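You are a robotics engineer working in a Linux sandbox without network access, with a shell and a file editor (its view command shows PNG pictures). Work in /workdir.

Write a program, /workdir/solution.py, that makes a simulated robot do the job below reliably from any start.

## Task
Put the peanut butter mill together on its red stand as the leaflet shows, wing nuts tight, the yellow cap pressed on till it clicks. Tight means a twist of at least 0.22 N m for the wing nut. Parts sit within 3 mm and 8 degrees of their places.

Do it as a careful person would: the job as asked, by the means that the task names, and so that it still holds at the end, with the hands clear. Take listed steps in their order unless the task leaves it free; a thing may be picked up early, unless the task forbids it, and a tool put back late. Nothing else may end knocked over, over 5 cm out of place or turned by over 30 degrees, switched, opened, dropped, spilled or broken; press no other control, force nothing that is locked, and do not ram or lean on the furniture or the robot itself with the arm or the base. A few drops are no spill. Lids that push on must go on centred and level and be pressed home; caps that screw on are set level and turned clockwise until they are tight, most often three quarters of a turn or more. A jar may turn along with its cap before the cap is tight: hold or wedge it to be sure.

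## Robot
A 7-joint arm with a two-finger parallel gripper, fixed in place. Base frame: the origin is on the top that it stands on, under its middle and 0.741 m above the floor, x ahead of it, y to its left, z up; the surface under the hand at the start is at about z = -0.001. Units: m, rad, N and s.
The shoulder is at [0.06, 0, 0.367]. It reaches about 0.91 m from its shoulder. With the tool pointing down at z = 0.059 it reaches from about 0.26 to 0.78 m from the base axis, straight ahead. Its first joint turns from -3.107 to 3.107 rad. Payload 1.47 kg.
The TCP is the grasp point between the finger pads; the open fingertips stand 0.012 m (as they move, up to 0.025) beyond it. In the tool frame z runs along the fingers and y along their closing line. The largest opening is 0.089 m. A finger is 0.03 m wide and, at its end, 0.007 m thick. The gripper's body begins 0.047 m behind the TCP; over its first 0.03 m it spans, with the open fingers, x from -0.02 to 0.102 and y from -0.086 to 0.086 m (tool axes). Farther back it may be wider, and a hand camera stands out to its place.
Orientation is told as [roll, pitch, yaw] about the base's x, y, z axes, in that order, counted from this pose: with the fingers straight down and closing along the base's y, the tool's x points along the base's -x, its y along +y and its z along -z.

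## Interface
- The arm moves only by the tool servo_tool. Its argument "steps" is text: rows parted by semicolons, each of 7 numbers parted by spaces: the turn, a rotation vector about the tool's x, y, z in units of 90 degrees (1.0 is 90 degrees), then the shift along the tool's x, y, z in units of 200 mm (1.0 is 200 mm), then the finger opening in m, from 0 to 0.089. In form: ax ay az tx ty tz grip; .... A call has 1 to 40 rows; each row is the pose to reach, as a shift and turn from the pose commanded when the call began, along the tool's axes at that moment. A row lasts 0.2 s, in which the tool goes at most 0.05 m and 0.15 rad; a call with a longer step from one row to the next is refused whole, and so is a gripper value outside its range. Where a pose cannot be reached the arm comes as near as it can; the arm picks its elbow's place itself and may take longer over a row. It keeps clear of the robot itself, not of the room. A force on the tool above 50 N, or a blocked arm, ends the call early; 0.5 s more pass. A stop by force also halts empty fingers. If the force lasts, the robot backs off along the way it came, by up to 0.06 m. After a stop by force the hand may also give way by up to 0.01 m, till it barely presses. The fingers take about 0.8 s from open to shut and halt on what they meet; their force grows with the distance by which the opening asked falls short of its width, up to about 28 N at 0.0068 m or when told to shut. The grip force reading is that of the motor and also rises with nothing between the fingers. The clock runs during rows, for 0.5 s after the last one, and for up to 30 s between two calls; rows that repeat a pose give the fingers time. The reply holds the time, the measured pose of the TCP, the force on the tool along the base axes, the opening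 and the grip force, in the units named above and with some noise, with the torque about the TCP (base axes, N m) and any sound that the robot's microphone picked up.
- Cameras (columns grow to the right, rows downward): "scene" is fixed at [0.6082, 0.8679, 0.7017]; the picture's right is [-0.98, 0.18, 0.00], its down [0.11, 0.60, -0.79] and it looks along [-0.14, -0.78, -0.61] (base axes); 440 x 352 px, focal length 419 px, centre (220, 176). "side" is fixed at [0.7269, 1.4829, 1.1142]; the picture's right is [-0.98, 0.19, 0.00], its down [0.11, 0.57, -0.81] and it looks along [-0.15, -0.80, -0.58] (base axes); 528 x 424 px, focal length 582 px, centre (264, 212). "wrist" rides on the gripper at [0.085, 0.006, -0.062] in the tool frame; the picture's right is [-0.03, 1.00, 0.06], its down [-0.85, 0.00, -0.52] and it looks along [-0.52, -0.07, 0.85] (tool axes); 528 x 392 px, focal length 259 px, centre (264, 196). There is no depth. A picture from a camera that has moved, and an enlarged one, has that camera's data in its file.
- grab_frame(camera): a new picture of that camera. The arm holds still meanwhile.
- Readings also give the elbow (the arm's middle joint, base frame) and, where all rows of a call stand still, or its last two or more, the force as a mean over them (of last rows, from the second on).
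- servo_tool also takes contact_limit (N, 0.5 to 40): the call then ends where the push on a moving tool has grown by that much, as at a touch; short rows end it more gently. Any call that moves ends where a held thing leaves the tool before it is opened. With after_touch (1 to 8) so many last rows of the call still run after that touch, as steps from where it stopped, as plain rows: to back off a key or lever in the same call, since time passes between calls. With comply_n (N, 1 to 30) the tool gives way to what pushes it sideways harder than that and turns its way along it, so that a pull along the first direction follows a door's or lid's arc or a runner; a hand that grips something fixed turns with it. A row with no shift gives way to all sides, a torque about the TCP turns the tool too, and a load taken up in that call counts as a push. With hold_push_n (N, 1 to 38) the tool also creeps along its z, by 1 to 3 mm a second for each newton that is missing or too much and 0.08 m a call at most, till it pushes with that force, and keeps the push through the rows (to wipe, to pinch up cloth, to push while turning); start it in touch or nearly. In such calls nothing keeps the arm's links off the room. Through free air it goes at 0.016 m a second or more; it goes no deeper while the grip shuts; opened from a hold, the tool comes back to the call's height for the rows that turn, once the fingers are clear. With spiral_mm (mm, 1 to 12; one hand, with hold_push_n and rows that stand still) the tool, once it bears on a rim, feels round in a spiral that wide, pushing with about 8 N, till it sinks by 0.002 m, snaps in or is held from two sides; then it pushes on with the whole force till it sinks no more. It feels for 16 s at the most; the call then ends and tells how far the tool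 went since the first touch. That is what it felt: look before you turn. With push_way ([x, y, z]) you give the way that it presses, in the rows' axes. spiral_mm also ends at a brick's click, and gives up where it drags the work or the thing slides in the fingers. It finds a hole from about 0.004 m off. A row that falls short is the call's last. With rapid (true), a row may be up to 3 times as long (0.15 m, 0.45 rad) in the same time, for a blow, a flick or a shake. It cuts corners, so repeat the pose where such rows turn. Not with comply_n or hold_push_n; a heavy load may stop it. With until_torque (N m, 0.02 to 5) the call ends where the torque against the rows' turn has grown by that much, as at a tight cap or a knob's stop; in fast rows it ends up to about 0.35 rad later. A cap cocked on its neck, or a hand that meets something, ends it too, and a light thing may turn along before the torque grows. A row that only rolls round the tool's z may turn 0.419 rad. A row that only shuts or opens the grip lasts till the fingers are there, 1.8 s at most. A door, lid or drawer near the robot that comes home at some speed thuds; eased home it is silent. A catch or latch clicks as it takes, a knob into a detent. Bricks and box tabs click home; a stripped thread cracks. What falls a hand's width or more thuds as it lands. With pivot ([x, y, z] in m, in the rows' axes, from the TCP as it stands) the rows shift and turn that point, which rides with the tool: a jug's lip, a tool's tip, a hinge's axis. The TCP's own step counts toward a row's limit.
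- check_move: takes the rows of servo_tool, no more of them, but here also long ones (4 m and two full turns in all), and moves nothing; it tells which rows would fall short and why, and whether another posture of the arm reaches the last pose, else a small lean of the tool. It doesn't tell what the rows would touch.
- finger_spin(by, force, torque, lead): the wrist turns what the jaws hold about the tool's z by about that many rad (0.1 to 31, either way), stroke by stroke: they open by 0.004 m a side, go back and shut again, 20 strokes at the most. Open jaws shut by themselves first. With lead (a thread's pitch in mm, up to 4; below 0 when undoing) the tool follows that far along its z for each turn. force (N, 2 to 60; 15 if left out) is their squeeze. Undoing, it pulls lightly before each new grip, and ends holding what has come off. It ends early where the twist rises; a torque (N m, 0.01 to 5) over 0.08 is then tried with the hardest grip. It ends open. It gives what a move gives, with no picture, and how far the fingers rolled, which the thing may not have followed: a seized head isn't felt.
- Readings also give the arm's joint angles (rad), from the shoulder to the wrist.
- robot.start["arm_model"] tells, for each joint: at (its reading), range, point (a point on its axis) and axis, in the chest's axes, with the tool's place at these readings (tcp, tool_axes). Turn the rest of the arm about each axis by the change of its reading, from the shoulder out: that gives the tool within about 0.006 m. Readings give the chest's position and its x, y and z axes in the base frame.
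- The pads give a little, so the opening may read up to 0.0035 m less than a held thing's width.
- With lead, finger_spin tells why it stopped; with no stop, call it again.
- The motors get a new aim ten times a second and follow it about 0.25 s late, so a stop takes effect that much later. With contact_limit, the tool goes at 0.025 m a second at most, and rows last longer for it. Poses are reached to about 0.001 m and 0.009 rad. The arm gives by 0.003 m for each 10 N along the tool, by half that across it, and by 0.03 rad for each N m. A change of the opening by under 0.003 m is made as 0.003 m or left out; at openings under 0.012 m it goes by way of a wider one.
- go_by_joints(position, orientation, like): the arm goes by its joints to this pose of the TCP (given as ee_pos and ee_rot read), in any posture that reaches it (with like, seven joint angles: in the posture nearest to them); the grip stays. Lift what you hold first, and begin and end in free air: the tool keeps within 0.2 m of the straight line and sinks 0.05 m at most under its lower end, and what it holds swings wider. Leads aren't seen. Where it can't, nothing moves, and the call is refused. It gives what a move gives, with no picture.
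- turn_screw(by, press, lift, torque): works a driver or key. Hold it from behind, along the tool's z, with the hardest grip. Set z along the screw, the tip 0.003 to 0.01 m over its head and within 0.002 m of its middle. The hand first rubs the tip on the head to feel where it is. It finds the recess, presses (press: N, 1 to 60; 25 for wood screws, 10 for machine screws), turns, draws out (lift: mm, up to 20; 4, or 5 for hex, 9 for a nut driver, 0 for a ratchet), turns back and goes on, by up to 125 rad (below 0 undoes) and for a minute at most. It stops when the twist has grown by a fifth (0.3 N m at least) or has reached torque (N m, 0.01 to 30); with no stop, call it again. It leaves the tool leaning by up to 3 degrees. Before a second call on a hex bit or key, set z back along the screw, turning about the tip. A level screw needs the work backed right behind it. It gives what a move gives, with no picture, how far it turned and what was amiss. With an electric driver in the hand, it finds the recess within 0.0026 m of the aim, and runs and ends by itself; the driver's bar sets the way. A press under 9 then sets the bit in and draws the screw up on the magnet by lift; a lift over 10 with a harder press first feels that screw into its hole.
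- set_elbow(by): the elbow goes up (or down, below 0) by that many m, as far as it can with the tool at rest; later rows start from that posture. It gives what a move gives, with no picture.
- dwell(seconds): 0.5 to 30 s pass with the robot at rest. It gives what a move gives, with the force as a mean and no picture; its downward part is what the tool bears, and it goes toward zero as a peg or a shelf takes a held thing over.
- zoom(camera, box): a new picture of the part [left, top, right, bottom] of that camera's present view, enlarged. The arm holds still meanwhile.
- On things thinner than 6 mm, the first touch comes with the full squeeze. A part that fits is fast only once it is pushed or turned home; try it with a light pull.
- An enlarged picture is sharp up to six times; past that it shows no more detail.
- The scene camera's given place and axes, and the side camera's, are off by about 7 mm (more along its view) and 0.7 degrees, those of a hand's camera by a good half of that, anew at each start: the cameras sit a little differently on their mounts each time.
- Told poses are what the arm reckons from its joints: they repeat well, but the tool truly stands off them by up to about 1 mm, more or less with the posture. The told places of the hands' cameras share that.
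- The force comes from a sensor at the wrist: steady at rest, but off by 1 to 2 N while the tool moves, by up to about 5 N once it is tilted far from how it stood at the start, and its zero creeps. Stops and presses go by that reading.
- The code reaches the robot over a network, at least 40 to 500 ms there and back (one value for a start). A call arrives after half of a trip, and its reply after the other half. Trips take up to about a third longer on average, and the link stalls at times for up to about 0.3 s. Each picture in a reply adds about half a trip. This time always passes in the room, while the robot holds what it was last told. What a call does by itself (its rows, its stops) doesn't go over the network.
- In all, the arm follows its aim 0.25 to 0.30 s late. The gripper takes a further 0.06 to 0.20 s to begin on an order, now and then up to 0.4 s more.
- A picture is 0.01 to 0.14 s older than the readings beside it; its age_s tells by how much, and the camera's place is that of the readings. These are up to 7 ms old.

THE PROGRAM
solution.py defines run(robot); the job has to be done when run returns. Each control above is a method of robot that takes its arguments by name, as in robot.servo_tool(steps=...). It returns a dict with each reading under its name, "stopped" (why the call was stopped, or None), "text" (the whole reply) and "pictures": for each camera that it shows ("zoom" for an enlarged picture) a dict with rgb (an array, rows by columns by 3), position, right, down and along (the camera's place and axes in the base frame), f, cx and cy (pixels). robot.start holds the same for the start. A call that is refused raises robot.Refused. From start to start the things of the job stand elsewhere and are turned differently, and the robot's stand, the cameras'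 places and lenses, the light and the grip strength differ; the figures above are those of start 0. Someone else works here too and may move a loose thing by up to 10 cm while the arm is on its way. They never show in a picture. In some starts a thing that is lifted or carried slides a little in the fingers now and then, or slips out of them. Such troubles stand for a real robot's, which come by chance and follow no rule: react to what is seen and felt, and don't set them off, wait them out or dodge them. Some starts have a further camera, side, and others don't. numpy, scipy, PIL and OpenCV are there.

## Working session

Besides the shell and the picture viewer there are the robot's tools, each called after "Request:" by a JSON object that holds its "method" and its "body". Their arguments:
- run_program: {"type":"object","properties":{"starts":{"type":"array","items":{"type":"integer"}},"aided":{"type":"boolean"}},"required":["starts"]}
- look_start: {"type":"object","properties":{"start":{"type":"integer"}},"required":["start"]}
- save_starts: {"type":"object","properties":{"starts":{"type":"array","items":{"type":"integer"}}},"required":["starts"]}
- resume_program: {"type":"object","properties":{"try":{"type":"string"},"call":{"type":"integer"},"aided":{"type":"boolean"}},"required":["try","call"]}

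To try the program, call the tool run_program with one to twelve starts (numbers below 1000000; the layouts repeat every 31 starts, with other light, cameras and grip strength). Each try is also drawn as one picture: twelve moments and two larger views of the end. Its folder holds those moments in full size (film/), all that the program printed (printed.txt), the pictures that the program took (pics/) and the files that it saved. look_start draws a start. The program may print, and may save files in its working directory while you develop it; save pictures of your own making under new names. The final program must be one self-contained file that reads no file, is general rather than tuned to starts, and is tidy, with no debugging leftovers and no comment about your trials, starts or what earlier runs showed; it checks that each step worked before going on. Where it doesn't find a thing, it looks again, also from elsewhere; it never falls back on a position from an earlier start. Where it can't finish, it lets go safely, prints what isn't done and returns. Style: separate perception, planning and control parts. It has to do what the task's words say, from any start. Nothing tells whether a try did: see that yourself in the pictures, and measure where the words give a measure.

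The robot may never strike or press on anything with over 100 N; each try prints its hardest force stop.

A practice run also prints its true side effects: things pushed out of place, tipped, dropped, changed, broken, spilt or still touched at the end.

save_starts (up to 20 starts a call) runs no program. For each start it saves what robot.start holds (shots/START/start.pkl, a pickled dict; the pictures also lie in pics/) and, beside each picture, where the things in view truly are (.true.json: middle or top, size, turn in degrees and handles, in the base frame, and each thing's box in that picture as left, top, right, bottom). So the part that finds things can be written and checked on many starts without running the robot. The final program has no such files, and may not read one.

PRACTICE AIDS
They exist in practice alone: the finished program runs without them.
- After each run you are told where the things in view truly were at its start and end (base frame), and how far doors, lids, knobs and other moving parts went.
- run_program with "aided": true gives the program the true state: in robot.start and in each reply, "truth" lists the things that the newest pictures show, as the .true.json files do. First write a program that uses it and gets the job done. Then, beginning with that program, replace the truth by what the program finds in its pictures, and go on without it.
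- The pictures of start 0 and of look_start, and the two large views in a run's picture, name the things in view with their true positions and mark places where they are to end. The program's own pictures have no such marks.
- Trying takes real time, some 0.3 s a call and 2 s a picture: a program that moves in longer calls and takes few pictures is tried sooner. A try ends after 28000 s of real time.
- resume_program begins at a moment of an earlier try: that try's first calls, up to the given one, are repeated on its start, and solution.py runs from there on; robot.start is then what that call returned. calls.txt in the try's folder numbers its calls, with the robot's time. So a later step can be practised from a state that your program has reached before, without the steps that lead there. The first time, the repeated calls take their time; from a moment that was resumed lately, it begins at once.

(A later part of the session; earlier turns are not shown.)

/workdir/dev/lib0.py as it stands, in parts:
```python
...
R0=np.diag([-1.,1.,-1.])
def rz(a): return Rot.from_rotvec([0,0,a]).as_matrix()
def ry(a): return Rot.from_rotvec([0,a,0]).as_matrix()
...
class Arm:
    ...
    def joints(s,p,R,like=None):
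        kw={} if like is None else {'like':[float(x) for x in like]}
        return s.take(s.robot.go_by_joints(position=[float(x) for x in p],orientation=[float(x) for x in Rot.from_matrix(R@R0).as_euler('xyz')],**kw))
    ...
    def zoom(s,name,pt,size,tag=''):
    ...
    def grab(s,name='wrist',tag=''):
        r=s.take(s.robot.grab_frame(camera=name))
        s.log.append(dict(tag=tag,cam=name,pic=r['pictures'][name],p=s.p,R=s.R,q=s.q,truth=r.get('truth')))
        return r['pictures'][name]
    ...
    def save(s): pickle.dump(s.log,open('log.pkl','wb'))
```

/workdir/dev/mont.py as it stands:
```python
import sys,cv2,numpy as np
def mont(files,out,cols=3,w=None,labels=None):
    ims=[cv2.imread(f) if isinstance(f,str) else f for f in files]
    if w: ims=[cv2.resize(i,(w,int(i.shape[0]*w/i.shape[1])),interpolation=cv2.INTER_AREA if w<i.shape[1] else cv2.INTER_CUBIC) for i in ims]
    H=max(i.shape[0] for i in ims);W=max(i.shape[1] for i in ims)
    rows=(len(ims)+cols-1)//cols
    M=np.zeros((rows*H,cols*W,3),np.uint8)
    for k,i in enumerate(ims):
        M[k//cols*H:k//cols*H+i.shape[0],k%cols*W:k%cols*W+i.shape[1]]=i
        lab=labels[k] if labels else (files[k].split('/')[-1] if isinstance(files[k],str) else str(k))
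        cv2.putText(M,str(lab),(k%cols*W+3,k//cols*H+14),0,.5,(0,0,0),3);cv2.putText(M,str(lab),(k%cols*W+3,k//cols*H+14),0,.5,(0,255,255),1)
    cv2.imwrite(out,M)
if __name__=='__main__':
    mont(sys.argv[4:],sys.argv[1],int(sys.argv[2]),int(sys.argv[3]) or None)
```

Request:
{"method": "run_program", "body": {"starts": [31]}}

```text
start 31: the program ran to its end; ended at 15 s after 25 calls; force stops 0; side effects: none; picture: runs/004_start31/film.png
truly, at the start (base frame, m): brass bush middle [0.414, 0.214, 0.015], turned -131.0 degrees; white thrust ring middle [0.542, -0.11, 0.003], turned -157.0 degrees; mill spindle middle [0.582, 0.249, 0.083], turned -179.0 degrees; toothed grinding plate middle [0.684, 0.03, 0.01], turned -133.0 degrees; feed worm middle [0.719, -0.057, 0.032], turned 64.0 degrees; red upper plate middle [0.346, -0.1, 0.012], turned -142.0 degrees; black spacer middle [0.376, 0.066, 0.008], turned -21.0 degrees; blue spring middle [0.209, 0.132, 0.007], turned -70.0 degrees; black spacer middle [0.293, 0.222, 0.008], turned 24.0 degrees; blue spring middle [0.248, -0.05, 0.007], turned -171.0 degrees; steel hopper middle [0.842, 0.166, 0.028], turned -73.0 degrees; mill crank middle [0.448, -0.192, 0.029], turned -68.0 degrees; wing nut middle [0.526, 0.332, 0.008], turned -48.0 degrees; wing nut middle [0.152, -0.044, 0.008], turned -130.0 degrees; yellow end cap middle [0.501, 0.406, 0.007], turned -36.0 degrees
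truly, at the end (base frame, m): brass bush middle [0.414, 0.214, 0.015], turned -131.0 degrees; white thrust ring middle [0.542, -0.11, 0.003], turned -157.0 degrees; mill spindle middle [0.582, 0.249, 0.083], turned -179.0 degrees; toothed grinding plate middle [0.684, 0.03, 0.01], turned -133.0 degrees; feed worm middle [0.719, -0.057, 0.032], turned 64.0 degrees; red upper plate middle [0.346, -0.1, 0.012], turned -142.0 degrees; black spacer middle [0.376, 0.066, 0.008], turned -21.0 degrees; blue spring middle [0.209, 0.132, 0.007], turned -70.0 degrees; black spacer middle [0.293, 0.222, 0.008], turned 24.0 degrees; blue spring middle [0.248, -0.05, 0.007], turned -171.0 degrees; steel hopper middle [0.842, 0.166, 0.028], turned -73.0 degrees; mill crank middle [0.448, -0.192, 0.029], turned -68.0 degrees; wing nut middle [0.526, 0.332, 0.008], turned -48.0 degrees; wing nut middle [0.152, -0.044, 0.008], turned -130.0 degrees; yellow end cap middle [0.501, 0.406, 0.007], turned -36.0 degrees; spindle block middle [0.582, 0.249, 0.019], turned -122.0 degrees
he arm would meet the robot's body; short by 0.044 m and 0.07 rad; no clear posture reaches the last pose from here; it does with the tool turned by [0.0, 0.262, 0.0] rad about the base axes)", 'pictures': {}}
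[0.152, -0.044, 0.025] 0.9 {'stopped': None, 'text': 'every row is in reach', 'every row is in reach': '', 'pictures': {}}
[0.23, 0, 0.025] 0 {'stopped': None, 'text': "would fall short: row 1 (row 1: the arm would meet the robot's body; short by 0.047 m and 0.0 rad; no clear posture reaches the last pose from here; it does with the tool turned by [0.0, 0.262, 0.0] rad about the base axes)", 'would fall short': "row 1 (row 1: the arm would meet the robot's body; short by 0.047 m and 0.0 rad; no clear posture reaches the last pose from here; it does with the tool turned by [0.0, 0.262, 0.0] rad about the base axes)", 'pictures': {}}
[0.26, 0, 0.025] 0 {'stopped': None, 'text': "would fall short: row 1 (row 1: the arm would meet the robot's body; short by 0.077 m and 0.0 rad; another posture of the arm reaches the last pose)", 'would fall short': "row 1 (row 1: the arm would meet the robot's body; short by 0.077 m and 0.0 rad; another posture of the arm reaches the last pose)", 'pictures': {}}
[0.78, 0, 0.025] 0 {'stopped': None, 'text': 'every row is in reach', 'every row is in reach': '', 'pictures': {}}
[0.82, 0, 0.025] 0 {'stopped': None, 'text': 'would fall short: row 1 (row 1: the arm is stretched; short by 0.048 m and 0.0 rad; no clear posture reaches the last pose from here; it does with the tool turned by [0.0, -0.524, 0.0] rad about the base axes)', 'would fall short': 'row 1 (row 1: the arm is stretched; short by 0.048 m and 0.0 rad; no clear posture reaches the last pose from here; it does with the tool turned by [0.0, -0.524, 0.0] rad about the base axes)', 'pictures': {}}
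[0.9, 0, 0.025] 0 {'stopped': None, 'text': 'would fall short: row 1 (row 1: the arm is stretched; short by 0.134 m and 0.0 rad; no clear posture reaches the last pose from here)', 'would fall short': 'row 1 (row 1: the arm is stretched; short by 0.134 m and 0.0 rad; no clear posture reaches the last pose from here)', 'pictures': {}}
[0.9, 0, 0.025] -0.4 {'stopped': None, 'text': 'would fall short: row 1 (row 1: the arm is stretched; short by 0.051 m and 0.035 rad; no clear posture reaches the last pose from here)', 'would fall short': 'row 1 (row 1: the arm is stretched; short by 0.051 m and 0.035 rad; no clear posture reaches the last pose from here)', 'pictures': {}}
```

```bash
cd /workdir; ls runs/004_start31; grep -v -e chest -e elbow -e moment runs/004_start31/printed.txt | cut -c1-250 | head -50; python3 dev/mont.py v/a.png 4 0 runs/004_start31/pics/*zoom*.png
```

```text
calls.txt
film
film.png
log.pkl
pics
printed.txt
solution.py
every row is in reach
time_s: 5.1
ee_pos: [0.4494, 0.3003, 0.2498]
ee_rot: [0.003, -0.543, 1.201]
ft_force: [0.1, 0.1, 0.1]
grip_width: 0.0888
grasp_force: 0.1
joint angles: [-0.997, 1.194, 1.63, 2.377, -1.37, 0.806, -2.934]
joints allow a turn about the tool's z of: [6.283, 0.0]
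time_s: 7.1
ee_pos: [0.4492, 0.3004, 0.2495]
ee_rot: [0.003, -0.543, 1.199]
ft_force: [0.2, 0.0, 0.0]
mean force: [0.13, 0.15, 0.04]
grip_width: 0.0
grasp_force: 20.2
joint angles: [-0.997, 1.192, 1.63, 2.377, -1.37, 0.806, -2.932]
joints allow a turn about the tool's z of: [6.283, 0.0]
would fall short: row 1 (row 1: joint 7 at its end (1 is at the shoulder); short by 0.001 m and 1.414 rad; another posture of the arm reaches the last pose)
time_s: 8.4
ee_pos: [0.4498, 0.3006, 0.2499]
ee_rot: [-0.096, -0.536, 1.386]
ft_force: [-0.2, 0.0, 0.4]
grip_width: 0.0864
grasp_force: 0.0
joint angles: [-0.963, 1.494, 1.71, 2.37, -1.543, 1.084, -3.058]
out of reach, approached as far as the arm can: row 2 (row 2: joint 7 at its end (1 is at the shoulder); short by 0.0 m and 0.087 rad)
joints allow a turn about the tool's z of: [6.109, 0.0]
time_s: 10.6
ee_pos: [0.4504, 0.3002, 0.2496]
ee_rot: [-0.093, -0.536, 1.384]
ft_force: [0.0, 0.0, 0.2]
mean force: [0.16, 0.02, 0.12]
grip_width: 0.0
grasp_force: 21.5
joint angles: [-0.963, 1.494, 1.71, 2.367, -1.539, 1.082, -3.06]
joints allow a turn about the tool's z of: [6.109, 0.0]
[0.152, -0.044, 0.025] 0 {'stopped': None, 'text': 'would fall short: row 1 (row 1: joint 1, 4, 7 at its end (1 is at the shoulder); short by 0.164 m and 0.0 rad; no clear posture reaches the last pose from here)', 'would fall short': 'row 1 (row 1: 
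[0.152, -0.044, 0.025] 0.3 {'stopped': None, 'text': "would fall short: row 1 (row 1: the arm would meet the robot's body; short by 0.099 m and 0.07 rad; no clear posture reaches the last pose from here; it does with the tool turned by [0.349, 0.367,
[0.152, -0.044, 0.025] 0.6 {'stopped': None, 'text': "would fall short: row 1 (row 1: the arm would meet the robot's body; short by 0.044 m and 0.07 rad; no clear posture reaches the last pose from here; it does with the tool turned by [0.0, 0.262, 0
[0.152, -0.044, 0.025] 0.9 {'stopped': None, 'text': 'every row is in reach', 'every row is in reach': '', 'pictures': {}}
[0.23, 0, 0.025] 0 {'stopped': None, 'text': "would fall short: row 1 (row 1: the arm would meet the robot's body; short by 0.047 m and 0.0 rad; no clear posture reaches the last pose from here; it does with the tool turned by [0.0, 0.262, 0.0] rad a
[0.26, 0, 0.025] 0 {'stopped': None, 'text': "would fall short: row 1 (row 1: the arm would meet the robot's body; short by 0.077 m and 0.0 rad; another posture of the arm reaches the last pose)", 'would fall short': "row 1 (row 1: the arm would meet
[0.78, 0, 0.025] 0 {'stopped': None, 'text': 'every row is in reach', 'every row is in reach': '', 'pictures': {}}
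[0.82, 0, 0.025] 0 {'stopped': None, 'text': 'would fall short: row 1 (row 1: the arm is stretched; short by 0.048 m and 0.0 rad; no clear posture reaches the last pose from here; it does with the tool turned by [0.0, -0.524, 0.0] rad about the base 
[0.9, 0, 0.025] 0 {'stopped': None, 'text': 'would fall short: row 1 (row 1: the arm is stretched; short by 0.134 m and 0.0 rad; no clear posture reaches the last pose from here)', 'would fall short': 'row 1 (row 1: the arm is stretched; short by 0.1
[0.9, 0, 0.025] -0.4 {'stopped': None, 'text': 'would fall short: row 1 (row 1: the arm is stretched; short by 0.051 m and 0.035 rad; no clear posture reaches the last pose from here)', 'would fall short': 'row 1 (row 1: the arm is stretched; short b
```

View /workdir/v/a.png

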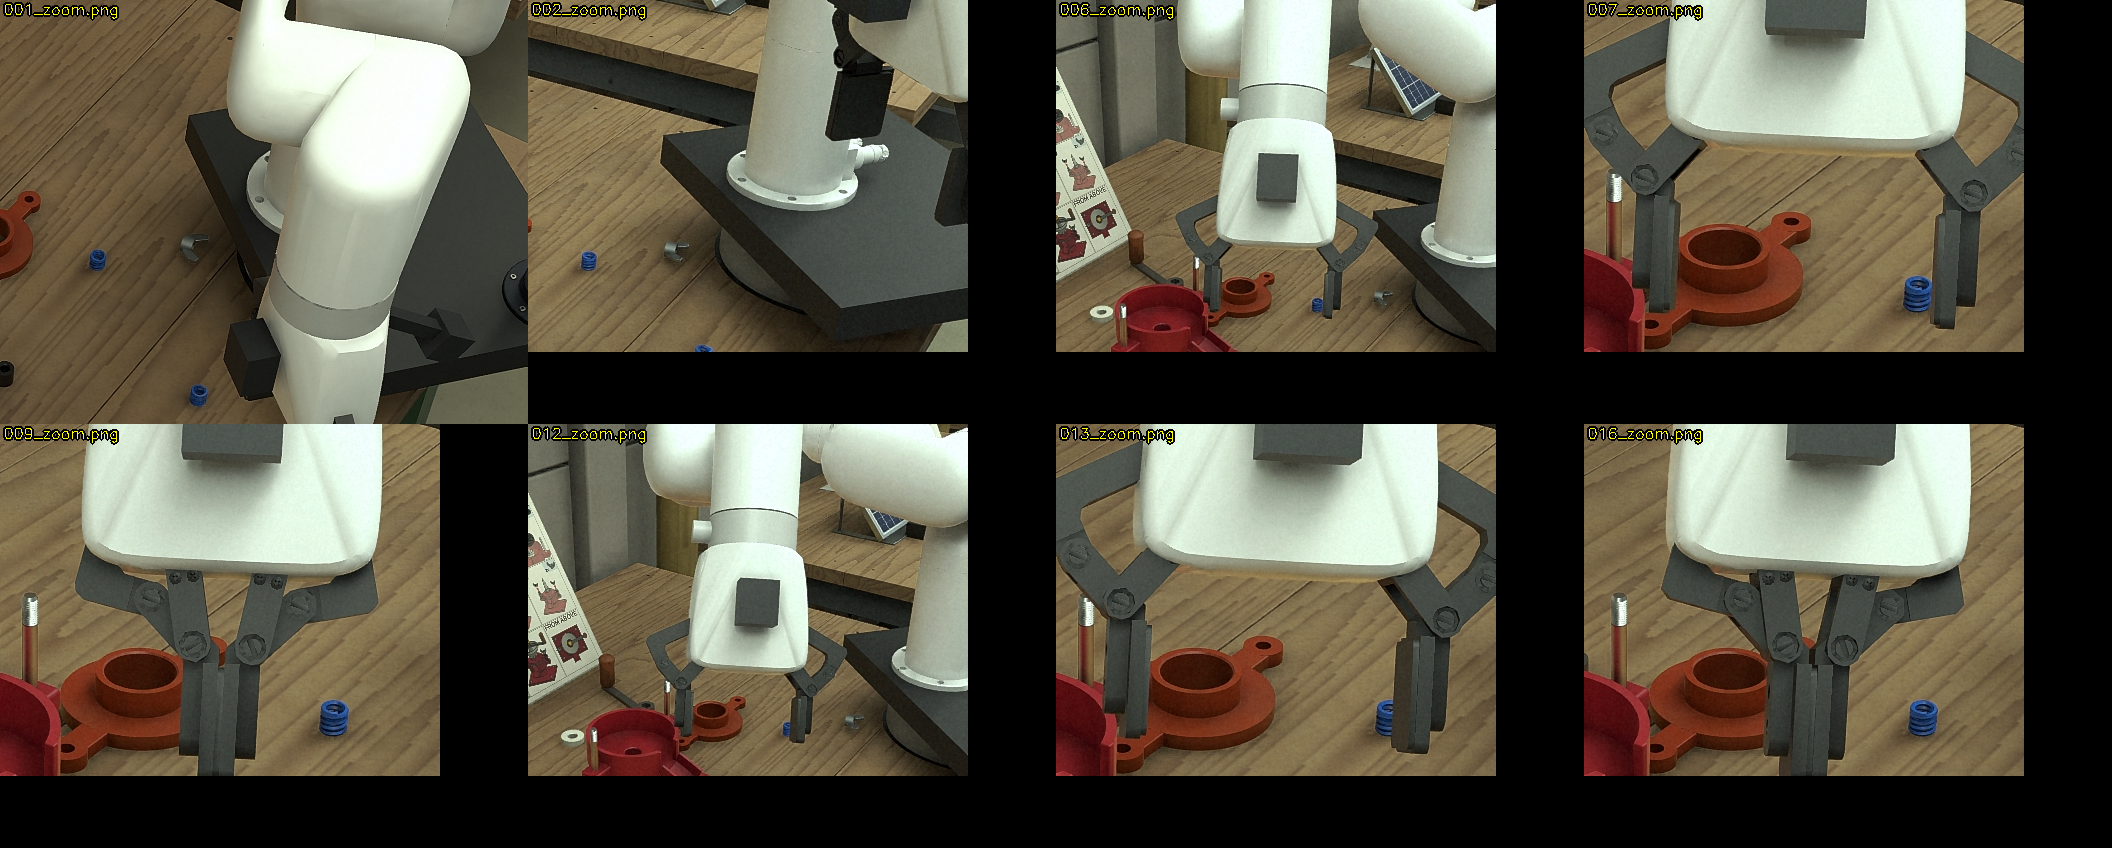

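```bash
cd /workdir; cat >> dev/lib0.py <<'E'
def rodr(a,t):
    K=np.array([[0,-a[2],a[1]],[a[2],0,-a[0]],[-a[1],a[0],0]]); return np.eye(3)+np.sin(t)*K+(1-np.cos(t))*K@K
def wrap(a): return (a+np.pi)%(2*np.pi)-np.pi
class Kin:
    def __init__(s,st):
        m=st['arm_model']; s.at=np.array(m['at']); s.lim=np.array(m['range']); o=np.array(st['chest position'])
        s.pt=np.array(m['point'])+o; s.ax=np.array(m['axis']); s.ax/=np.linalg.norm(s.ax,axis=1)[:,None]; s.tcp=np.array(m['tcp'])+o; s.Rt=np.array(m['tool_axes']).T
    def fk(s,q):
        R=np.eye(3); t=np.zeros(3); P=[];A=[]
        for i in range(7):
            P.append(R@s.pt[i]+t); A.append(R@s.ax[i])
            Q=rodr(s.ax[i],q[i]-s.at[i]); t=t+R@(s.pt[i]-Q@s.pt[i]); R=R@Q
        p=R@s.tcp+t; A=np.array(A); P=np.array(P)
        return p,R@s.Rt,np.r_[np.cross(A,p-P).T,A.T],P
    def ik(s,p,R):
        w=p-0.25*R[:,2]; az=np.arctan2(w[1],w[0]-.06)
        q=np.array([az,0.1,0,1.6,0,1.0,wrap(az-np.arctan2(R[1,0],R[0,0]))])
        free=[0,1,3,4,5,6]
        for it in range(80):
            pp,RR,J,_=s.fk(q); e=np.r_[p-pp,Rot.from_matrix(R@RR.T).as_rotvec()]
            if np.abs(e).max()<1e-4: break
            J=J[:,free]; d=J.T@np.linalg.solve(J@J.T+1e-4*np.eye(6),e); q[free]+=d/max(1,np.abs(d).max()/.3)
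        q[6]=wrap(q[6])
        return q,np.abs(e).max()
E
cat > dev/t1.py <<'E'
exec(open('dev/lib0.py').read())
np.set_printoptions(precision=3,suppress=True,linewidth=200)
for n in (0,5):
    st=pickle.load(open(f'shots/{n}/start.pkl','rb')); k=Kin(st)
    p,R,J,P=k.fk(np.zeros(7)); print(p,R,P,J[3:].T,sep='\n')
for r in (0.2,0.26,0.4,0.6,0.75,0.78):
    print(r,k.ik(np.array([r,0,0.025]),rz(np.pi)@R0))
E
python3 dev/t1.py
```

```text
[-0.041  0.     1.249]
[[-1.  0. -0.]
 [-0. -1.  0.]
 [-0.  0.  1.]]
[[ 0.06   0.     0.367]
 [ 0.06   0.     0.367]
 [ 0.06   0.     0.66 ]
 [ 0.113  0.     0.66 ]
 [ 0.035  0.     1.002]
 [ 0.035  0.     1.002]
 [-0.041  0.     1.099]]
[[ 0.  0.  1.]
 [-0.  1.  0.]
 [-0. -0.  1.]
 [-0.  1. -0.]
 [-0.  0.  1.]
 [-0.  1. -0.]
 [-0.  0.  1.]]
[-0.041 -0.     1.249]
[[-1.  0.  0.]
 [-0. -1.  0.]
 [ 0.  0.  1.]]
[[ 0.06   0.     0.367]
 [ 0.06   0.     0.367]
 [ 0.06  -0.     0.66 ]
 [ 0.113  0.     0.66 ]
 [ 0.035  0.     1.002]
 [ 0.035  0.     1.002]
 [-0.041 -0.     1.099]]
[[ 0.  0.  1.]
 [-0.  1.  0.]
 [ 0. -0.  1.]
 [-0.  1. -0.]
 [ 0. -0.  1.]
 [-0.  1. -0.]
 [ 0.  0.  1.]]
0.2 (array([ 0.001,  0.481,  0.   ,  3.227,  0.   , -0.565,  0.001]), np.float64(3.5993041015647265e-05))
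0.26 (array([ 0.001,  0.367,  0.   ,  3.083,  0.   , -0.308,  0.   ]), np.float64(2.640314525050036e-06))
0.4 (array([-0.   ,  0.435,  0.   ,  2.661, -0.001,  0.045,  0.001]), np.float64(9.570338596609496e-07))
0.6 (array([ 0.   ,  0.762,  0.   ,  1.911, -0.   ,  0.468,  0.   ]), np.float64(3.628362966934251e-05))
0.75 (array([ 0.   ,  1.229,  0.   ,  0.987, -0.   ,  0.926,  0.   ]), np.float64(2.725110601176084e-05))
0.78 (array([ 0.   ,  1.524,  0.   ,  0.43 , -0.   ,  1.187,  0.   ]), np.float64(0.002124817059687034))
```

```bash
cd /workdir; cat >> dev/lib0.py <<'E'
def handeye(st):
    c=st['pictures']['wrist']; p=np.array(st['ee_pos']); R=Rot.from_euler('xyz',st['ee_rot']).as_matrix()@R0
    return R.T@(c['position']-p), R.T@np.c_[c['right'],c['down'],c['along']]
def view_pose(he,pt,yaw,tilt,d):
    R=rz(yaw)@ry(tilt)@R0
    return np.array(pt)-d*(R@he[1][:,2])-R@he[0],R
def go(a,k,p,R):
    q,e=k.ik(np.array(p),R)
    if e>1e-3 or np.any(q<k.lim[:,0]) or np.any(q>k.lim[:,1]): print('unreach',np.round(p,3),np.round(q,2),e); return False
    try: r=a.joints(p,R,q)
    except a.robot.Refused as ex: print('refused',ex); return False
    if np.abs(a.q-q).max()>0.1 or np.linalg.norm(a.p-p)>0.002: print('diff',np.round(a.q-q,2),np.round(a.p-p,4),r['stopped'])
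    return True
E
cat > dev/e2.py <<'E'
def run(robot):
    a=Arm(robot); k=Kin(robot.start); he=handeye(robot.start); T=list(a.truth)
    for yaw,tilt in ((np.pi,0),(np.pi/2,0),(0.3,0),(-0.3,0),(-np.pi/2,0),(np.pi,0.5),(np.pi/2,0.5),(-np.pi/2,0.5),(np.pi/2,-0.3)):
        if go(a,k,*view_pose(he,[0.45,0.1,0],yaw,tilt,0.42)): a.grab(tag='cal')
    for t in T:
        if t['name'] in('leaflet','spindle block'): continue
        c=np.array(t['centre']); az=np.arctan2(c[1],c[0]-.06); r=np.hypot(c[0]-.06,c[1])
        sz=max(t['size'])*1.25
        for tilt,d in ((0.53,0.33),(-0.42,0.37)):
            for dy in ((0.3,1.2,2,np.pi) if r>0.5 else (np.pi,2,1.2,0.3)):
                if go(a,k,*view_pose(he,c,az+dy,tilt,d)):
                    a.zoom('wrist',c,sz,t['name'])
                    if t['name']=='mill spindle':
                        a.zoom('wrist',c+[0,0,0.06],0.03,t['name']); a.zoom('wrist',c+[0,0,-0.04],0.03,t['name'])
                    break
    print(a.r['text'])
    a.save()
E
cat dev/lib0.py dev/e2.py > solution.py
```

```text
(no output)
```

Request:
{"method": "run_program", "body": {"starts": [9], "aided": true}}

```text
start 9: the program ran to its end; ended at 117 s after 80 calls; force stops 0; side effects: peanut mill leaflet is still touched; picture: runs/005_start9/film.png
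truly, at the start (base frame, m): brass bush middle [0.785, 0.225, 0.007], turned -173.0 degrees; white thrust ring middle [0.38, 0.114, -0.004], turned 83.0 degrees; mill spindle middle [0.532, 0.109, 0.076], turned -65.0 degrees; toothed grinding plate middle [0.581, -0.05, 0.002], turned 41.0 degrees; feed worm middle [0.528, 0.324, 0.024], turned 76.0 degrees; red upper plate middle [0.267, -0.154, 0.004], turned -130.0 degrees; black spacer middle [0.426, 0.236, 0.001], turned 16.0 degrees; blue spring middle [0.341, 0.079, 0.0], turned -80.0 degrees; black spacer middle [0.367, -0.07, 0.001], turned -119.0 degrees; blue spring middle [0.188, -0.191, 0.0], turned -128.0 degrees; steel hopper middle [0.751, 0.076, 0.021], turned -18.0 degrees; mill crank middle [0.469, -0.213, 0.022], turned -124.0 degrees; wing nut middle [0.681, 0.273, 0.0], turned -142.0 degrees; wing nut middle [0.298, 0.087, 0.0], turned 57.0 degrees; yellow end cap middle [0.341, -0.198, 0.0], turned -56.0 degrees; spindle block middle [0.532, 0.109, 0.012], turned 178.0 degrees
truly, at the end (base frame, m): brass bush middle [0.785, 0.225, 0.007], turned -173.0 degrees; white thrust ring middle [0.38, 0.114, -0.004], turned 83.0 degrees; mill spindle middle [0.532, 0.109, 0.076], turned -65.0 degrees; toothed grinding plate middle [0.581, -0.05, 0.002], turned 41.0 degrees; feed worm middle [0.528, 0.324, 0.024], turned 76.0 degrees; red upper plate middle [0.267, -0.154, 0.004], turned -130.0 degrees; black spacer middle [0.426, 0.236, 0.001], turned 16.0 degrees; blue spring middle [0.341, 0.079, 0.0], turned -80.0 degrees; black spacer middle [0.367, -0.07, 0.001], turned -119.0 degrees; blue spring middle [0.188, -0.191, 0.0], turned -128.0 degrees; steel hopper middle [0.751, 0.076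, 0.021], turned -18.0 degrees; mill crank middle [0.469, -0.213, 0.022], turned -124.0 degrees; wing nut middle [0.681, 0.273, 0.0], turned -142.0 degrees; wing nut middle [0.298, 0.087, 0.0], turned 57.0 degrees; yellow end cap middle [0.341, -0.198, 0.0], turned -56.0 degrees; leaflet middle [0.687, -0.254, 0.121], turned -131.0 degrees
unreach [0.319 0.077 0.29 ] [ 0.29 -0.69  0.    2.74 -0.    1.09  3.13] 1.7774993636754388e-05
diff [ 0.11  0.   -0.11 -0.   -0.    0.    0.  ] [-0.0003  0.      0.0003] None
unreach [0.806 0.256 0.234] [ 0.37  1.37  0.    0.18 -0.1   2.09  2.89] 0.18667330078759747
unreach [0.773 0.261 0.234] [ 0.5   1.23  0.    0.45 -0.41  1.74  2.13] 0.09659440516562956
unreach [0.352 0.089 0.223] [ 0.31 -0.73  0.    3.21  0.12  0.13 -0.14] 5.206177598859885e-06
unreach [0.728 0.138 0.259] [ 0.21  1.18  0.    0.42 -0.01  1.96 -0.02] 0.07968851348699058
unreach [0.538 0.36  0.251] [ 0.69  1.11  0.    0.55 -0.11  2.    2.91] 0.01548702480907993
unreach [ 0.231 -0.145  0.231] [-0.79 -2.6   0.    3.54  0.08  1.67 -0.12] 0.0015775708723232973
unreach [0.6   0.33  0.184] [ 0.55  1.18  0.    0.6  -0.01  1.78 -0.02] 0.01680330348132475
unreach [0.311 0.056 0.227] [ 0.2  -1.35  0.    3.38  0.07  0.58 -0.12] 8.984793573363302e-05
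unreach [ 0.33  -0.076  0.228] [-0.28 -1.    0.    3.29  0.08  0.33 -0.12] 3.418867974280815e-06
unreach [ 0.157 -0.17   0.227] [-1.29 -3.21  0.    3.56  0.18  2.28 -0.17] 0.01891929960510966
unreach [0.777 0.103 0.248] [ 0.19  1.35  0.    0.16 -0.11  2.13  2.89] 0.13621558070885798
unreach [0.746 0.113 0.248] [ 0.32  1.19  0.    0.47 -0.43  1.77  2.14] 0.04493669376868714
unreach [ 0.637 -0.318  0.205] [-0.5   1.2   0.    0.51 -0.01  1.85 -0.02] 0.04305443457532376
unreach [0.698 0.306 0.227] [ 0.49  1.24  0.    0.42 -0.11  1.99  2.9 ] 0.10952684964424231
unreach [0.665 0.307 0.227] [ 0.63  1.18  0.    0.54 -0.43  1.72  2.16] 0.021757111248935534
unreach [0.27  0.062 0.227] [ 0.19 -2.73  0.    3.56  0.08  1.79 -0.12] 0.006753798950064893
unreach [ 0.305 -0.19   0.227] [-0.65 -0.72  0.    3.19  0.11  0.14 -0.14] 2.827420957862703e-06
time_s: 116.5
ee_pos: [0.4933, -0.3243, 0.1835]
ee_rot: [-0.004, -0.415, 2.529]
ft_force: [-1.3, 0.6, 1.9]
moment: [-0.15, -0.26, -0.02]
grip_width: 0.0888
grasp_force: 0.1
joint angles: [-0.63, 0.744, -0.012, 1.361, 0.0, 1.454, -0.03]
elbow: [0.251, -0.1399, 0.5471]
chest position: [-0.0, 0.0001, 0.3672]
chest axes: [[1.0, 0.0, 0.0], [0.0, 1.0, 0.0], [0.0, 0.0, 1.0]]
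```

```bash
cd /workdir; R=$(ls -d runs/* | tail -1); echo $R; python3 - <<E
import sys,pickle; sys.path.insert(0,'dev')
from mont import mont
L=pickle.load(open('$R/log.pkl','rb'))
print([(i,l['tag']) for i,l in enumerate(L)])
Z=[(i,l) for i,l in enumerate(L) if l['tag']!='cal']
for n,f in enumerate('abc'):
    z=Z[n*12:n*12+12]
    mont([l['pic']['rgb'][::-1,::-1,::-1].copy() for i,l in z],f'v/{f}.png',4,None,[i for i,l in z])
E
```

```text
runs/005_start9
[(0, 'cal'), (1, 'cal'), (2, 'cal'), (3, 'cal'), (4, 'cal'), (5, 'cal'), (6, 'cal'), (7, 'cal'), (8, 'brass bush'), (9, 'brass bush'), (10, 'white thrust ring'), (11, 'white thrust ring'), (12, 'mill spindle'), (13, 'mill spindle'), (14, 'mill spindle'), (15, 'mill spindle'), (16, 'mill spindle'), (17, 'mill spindle'), (18, 'toothed grinding plate'), (19, 'toothed grinding plate'), (20, 'feed worm'), (21, 'feed worm'), (22, 'red upper plate'), (23, 'red upper plate'), (24, 'black spacer'), (25, 'black spacer'), (26, 'blue spring'), (27, 'blue spring'), (28, 'black spacer'), (29, 'black spacer'), (30, 'blue spring'), (31, 'blue spring'), (32, 'steel hopper'), (33, 'steel hopper'), (34, 'mill crank'), (35, 'mill crank'), (36, 'wing nut'), (37, 'wing nut'), (38, 'wing nut'), (39, 'wing nut'), (40, 'yellow end cap'), (41, 'yellow end cap')]
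```

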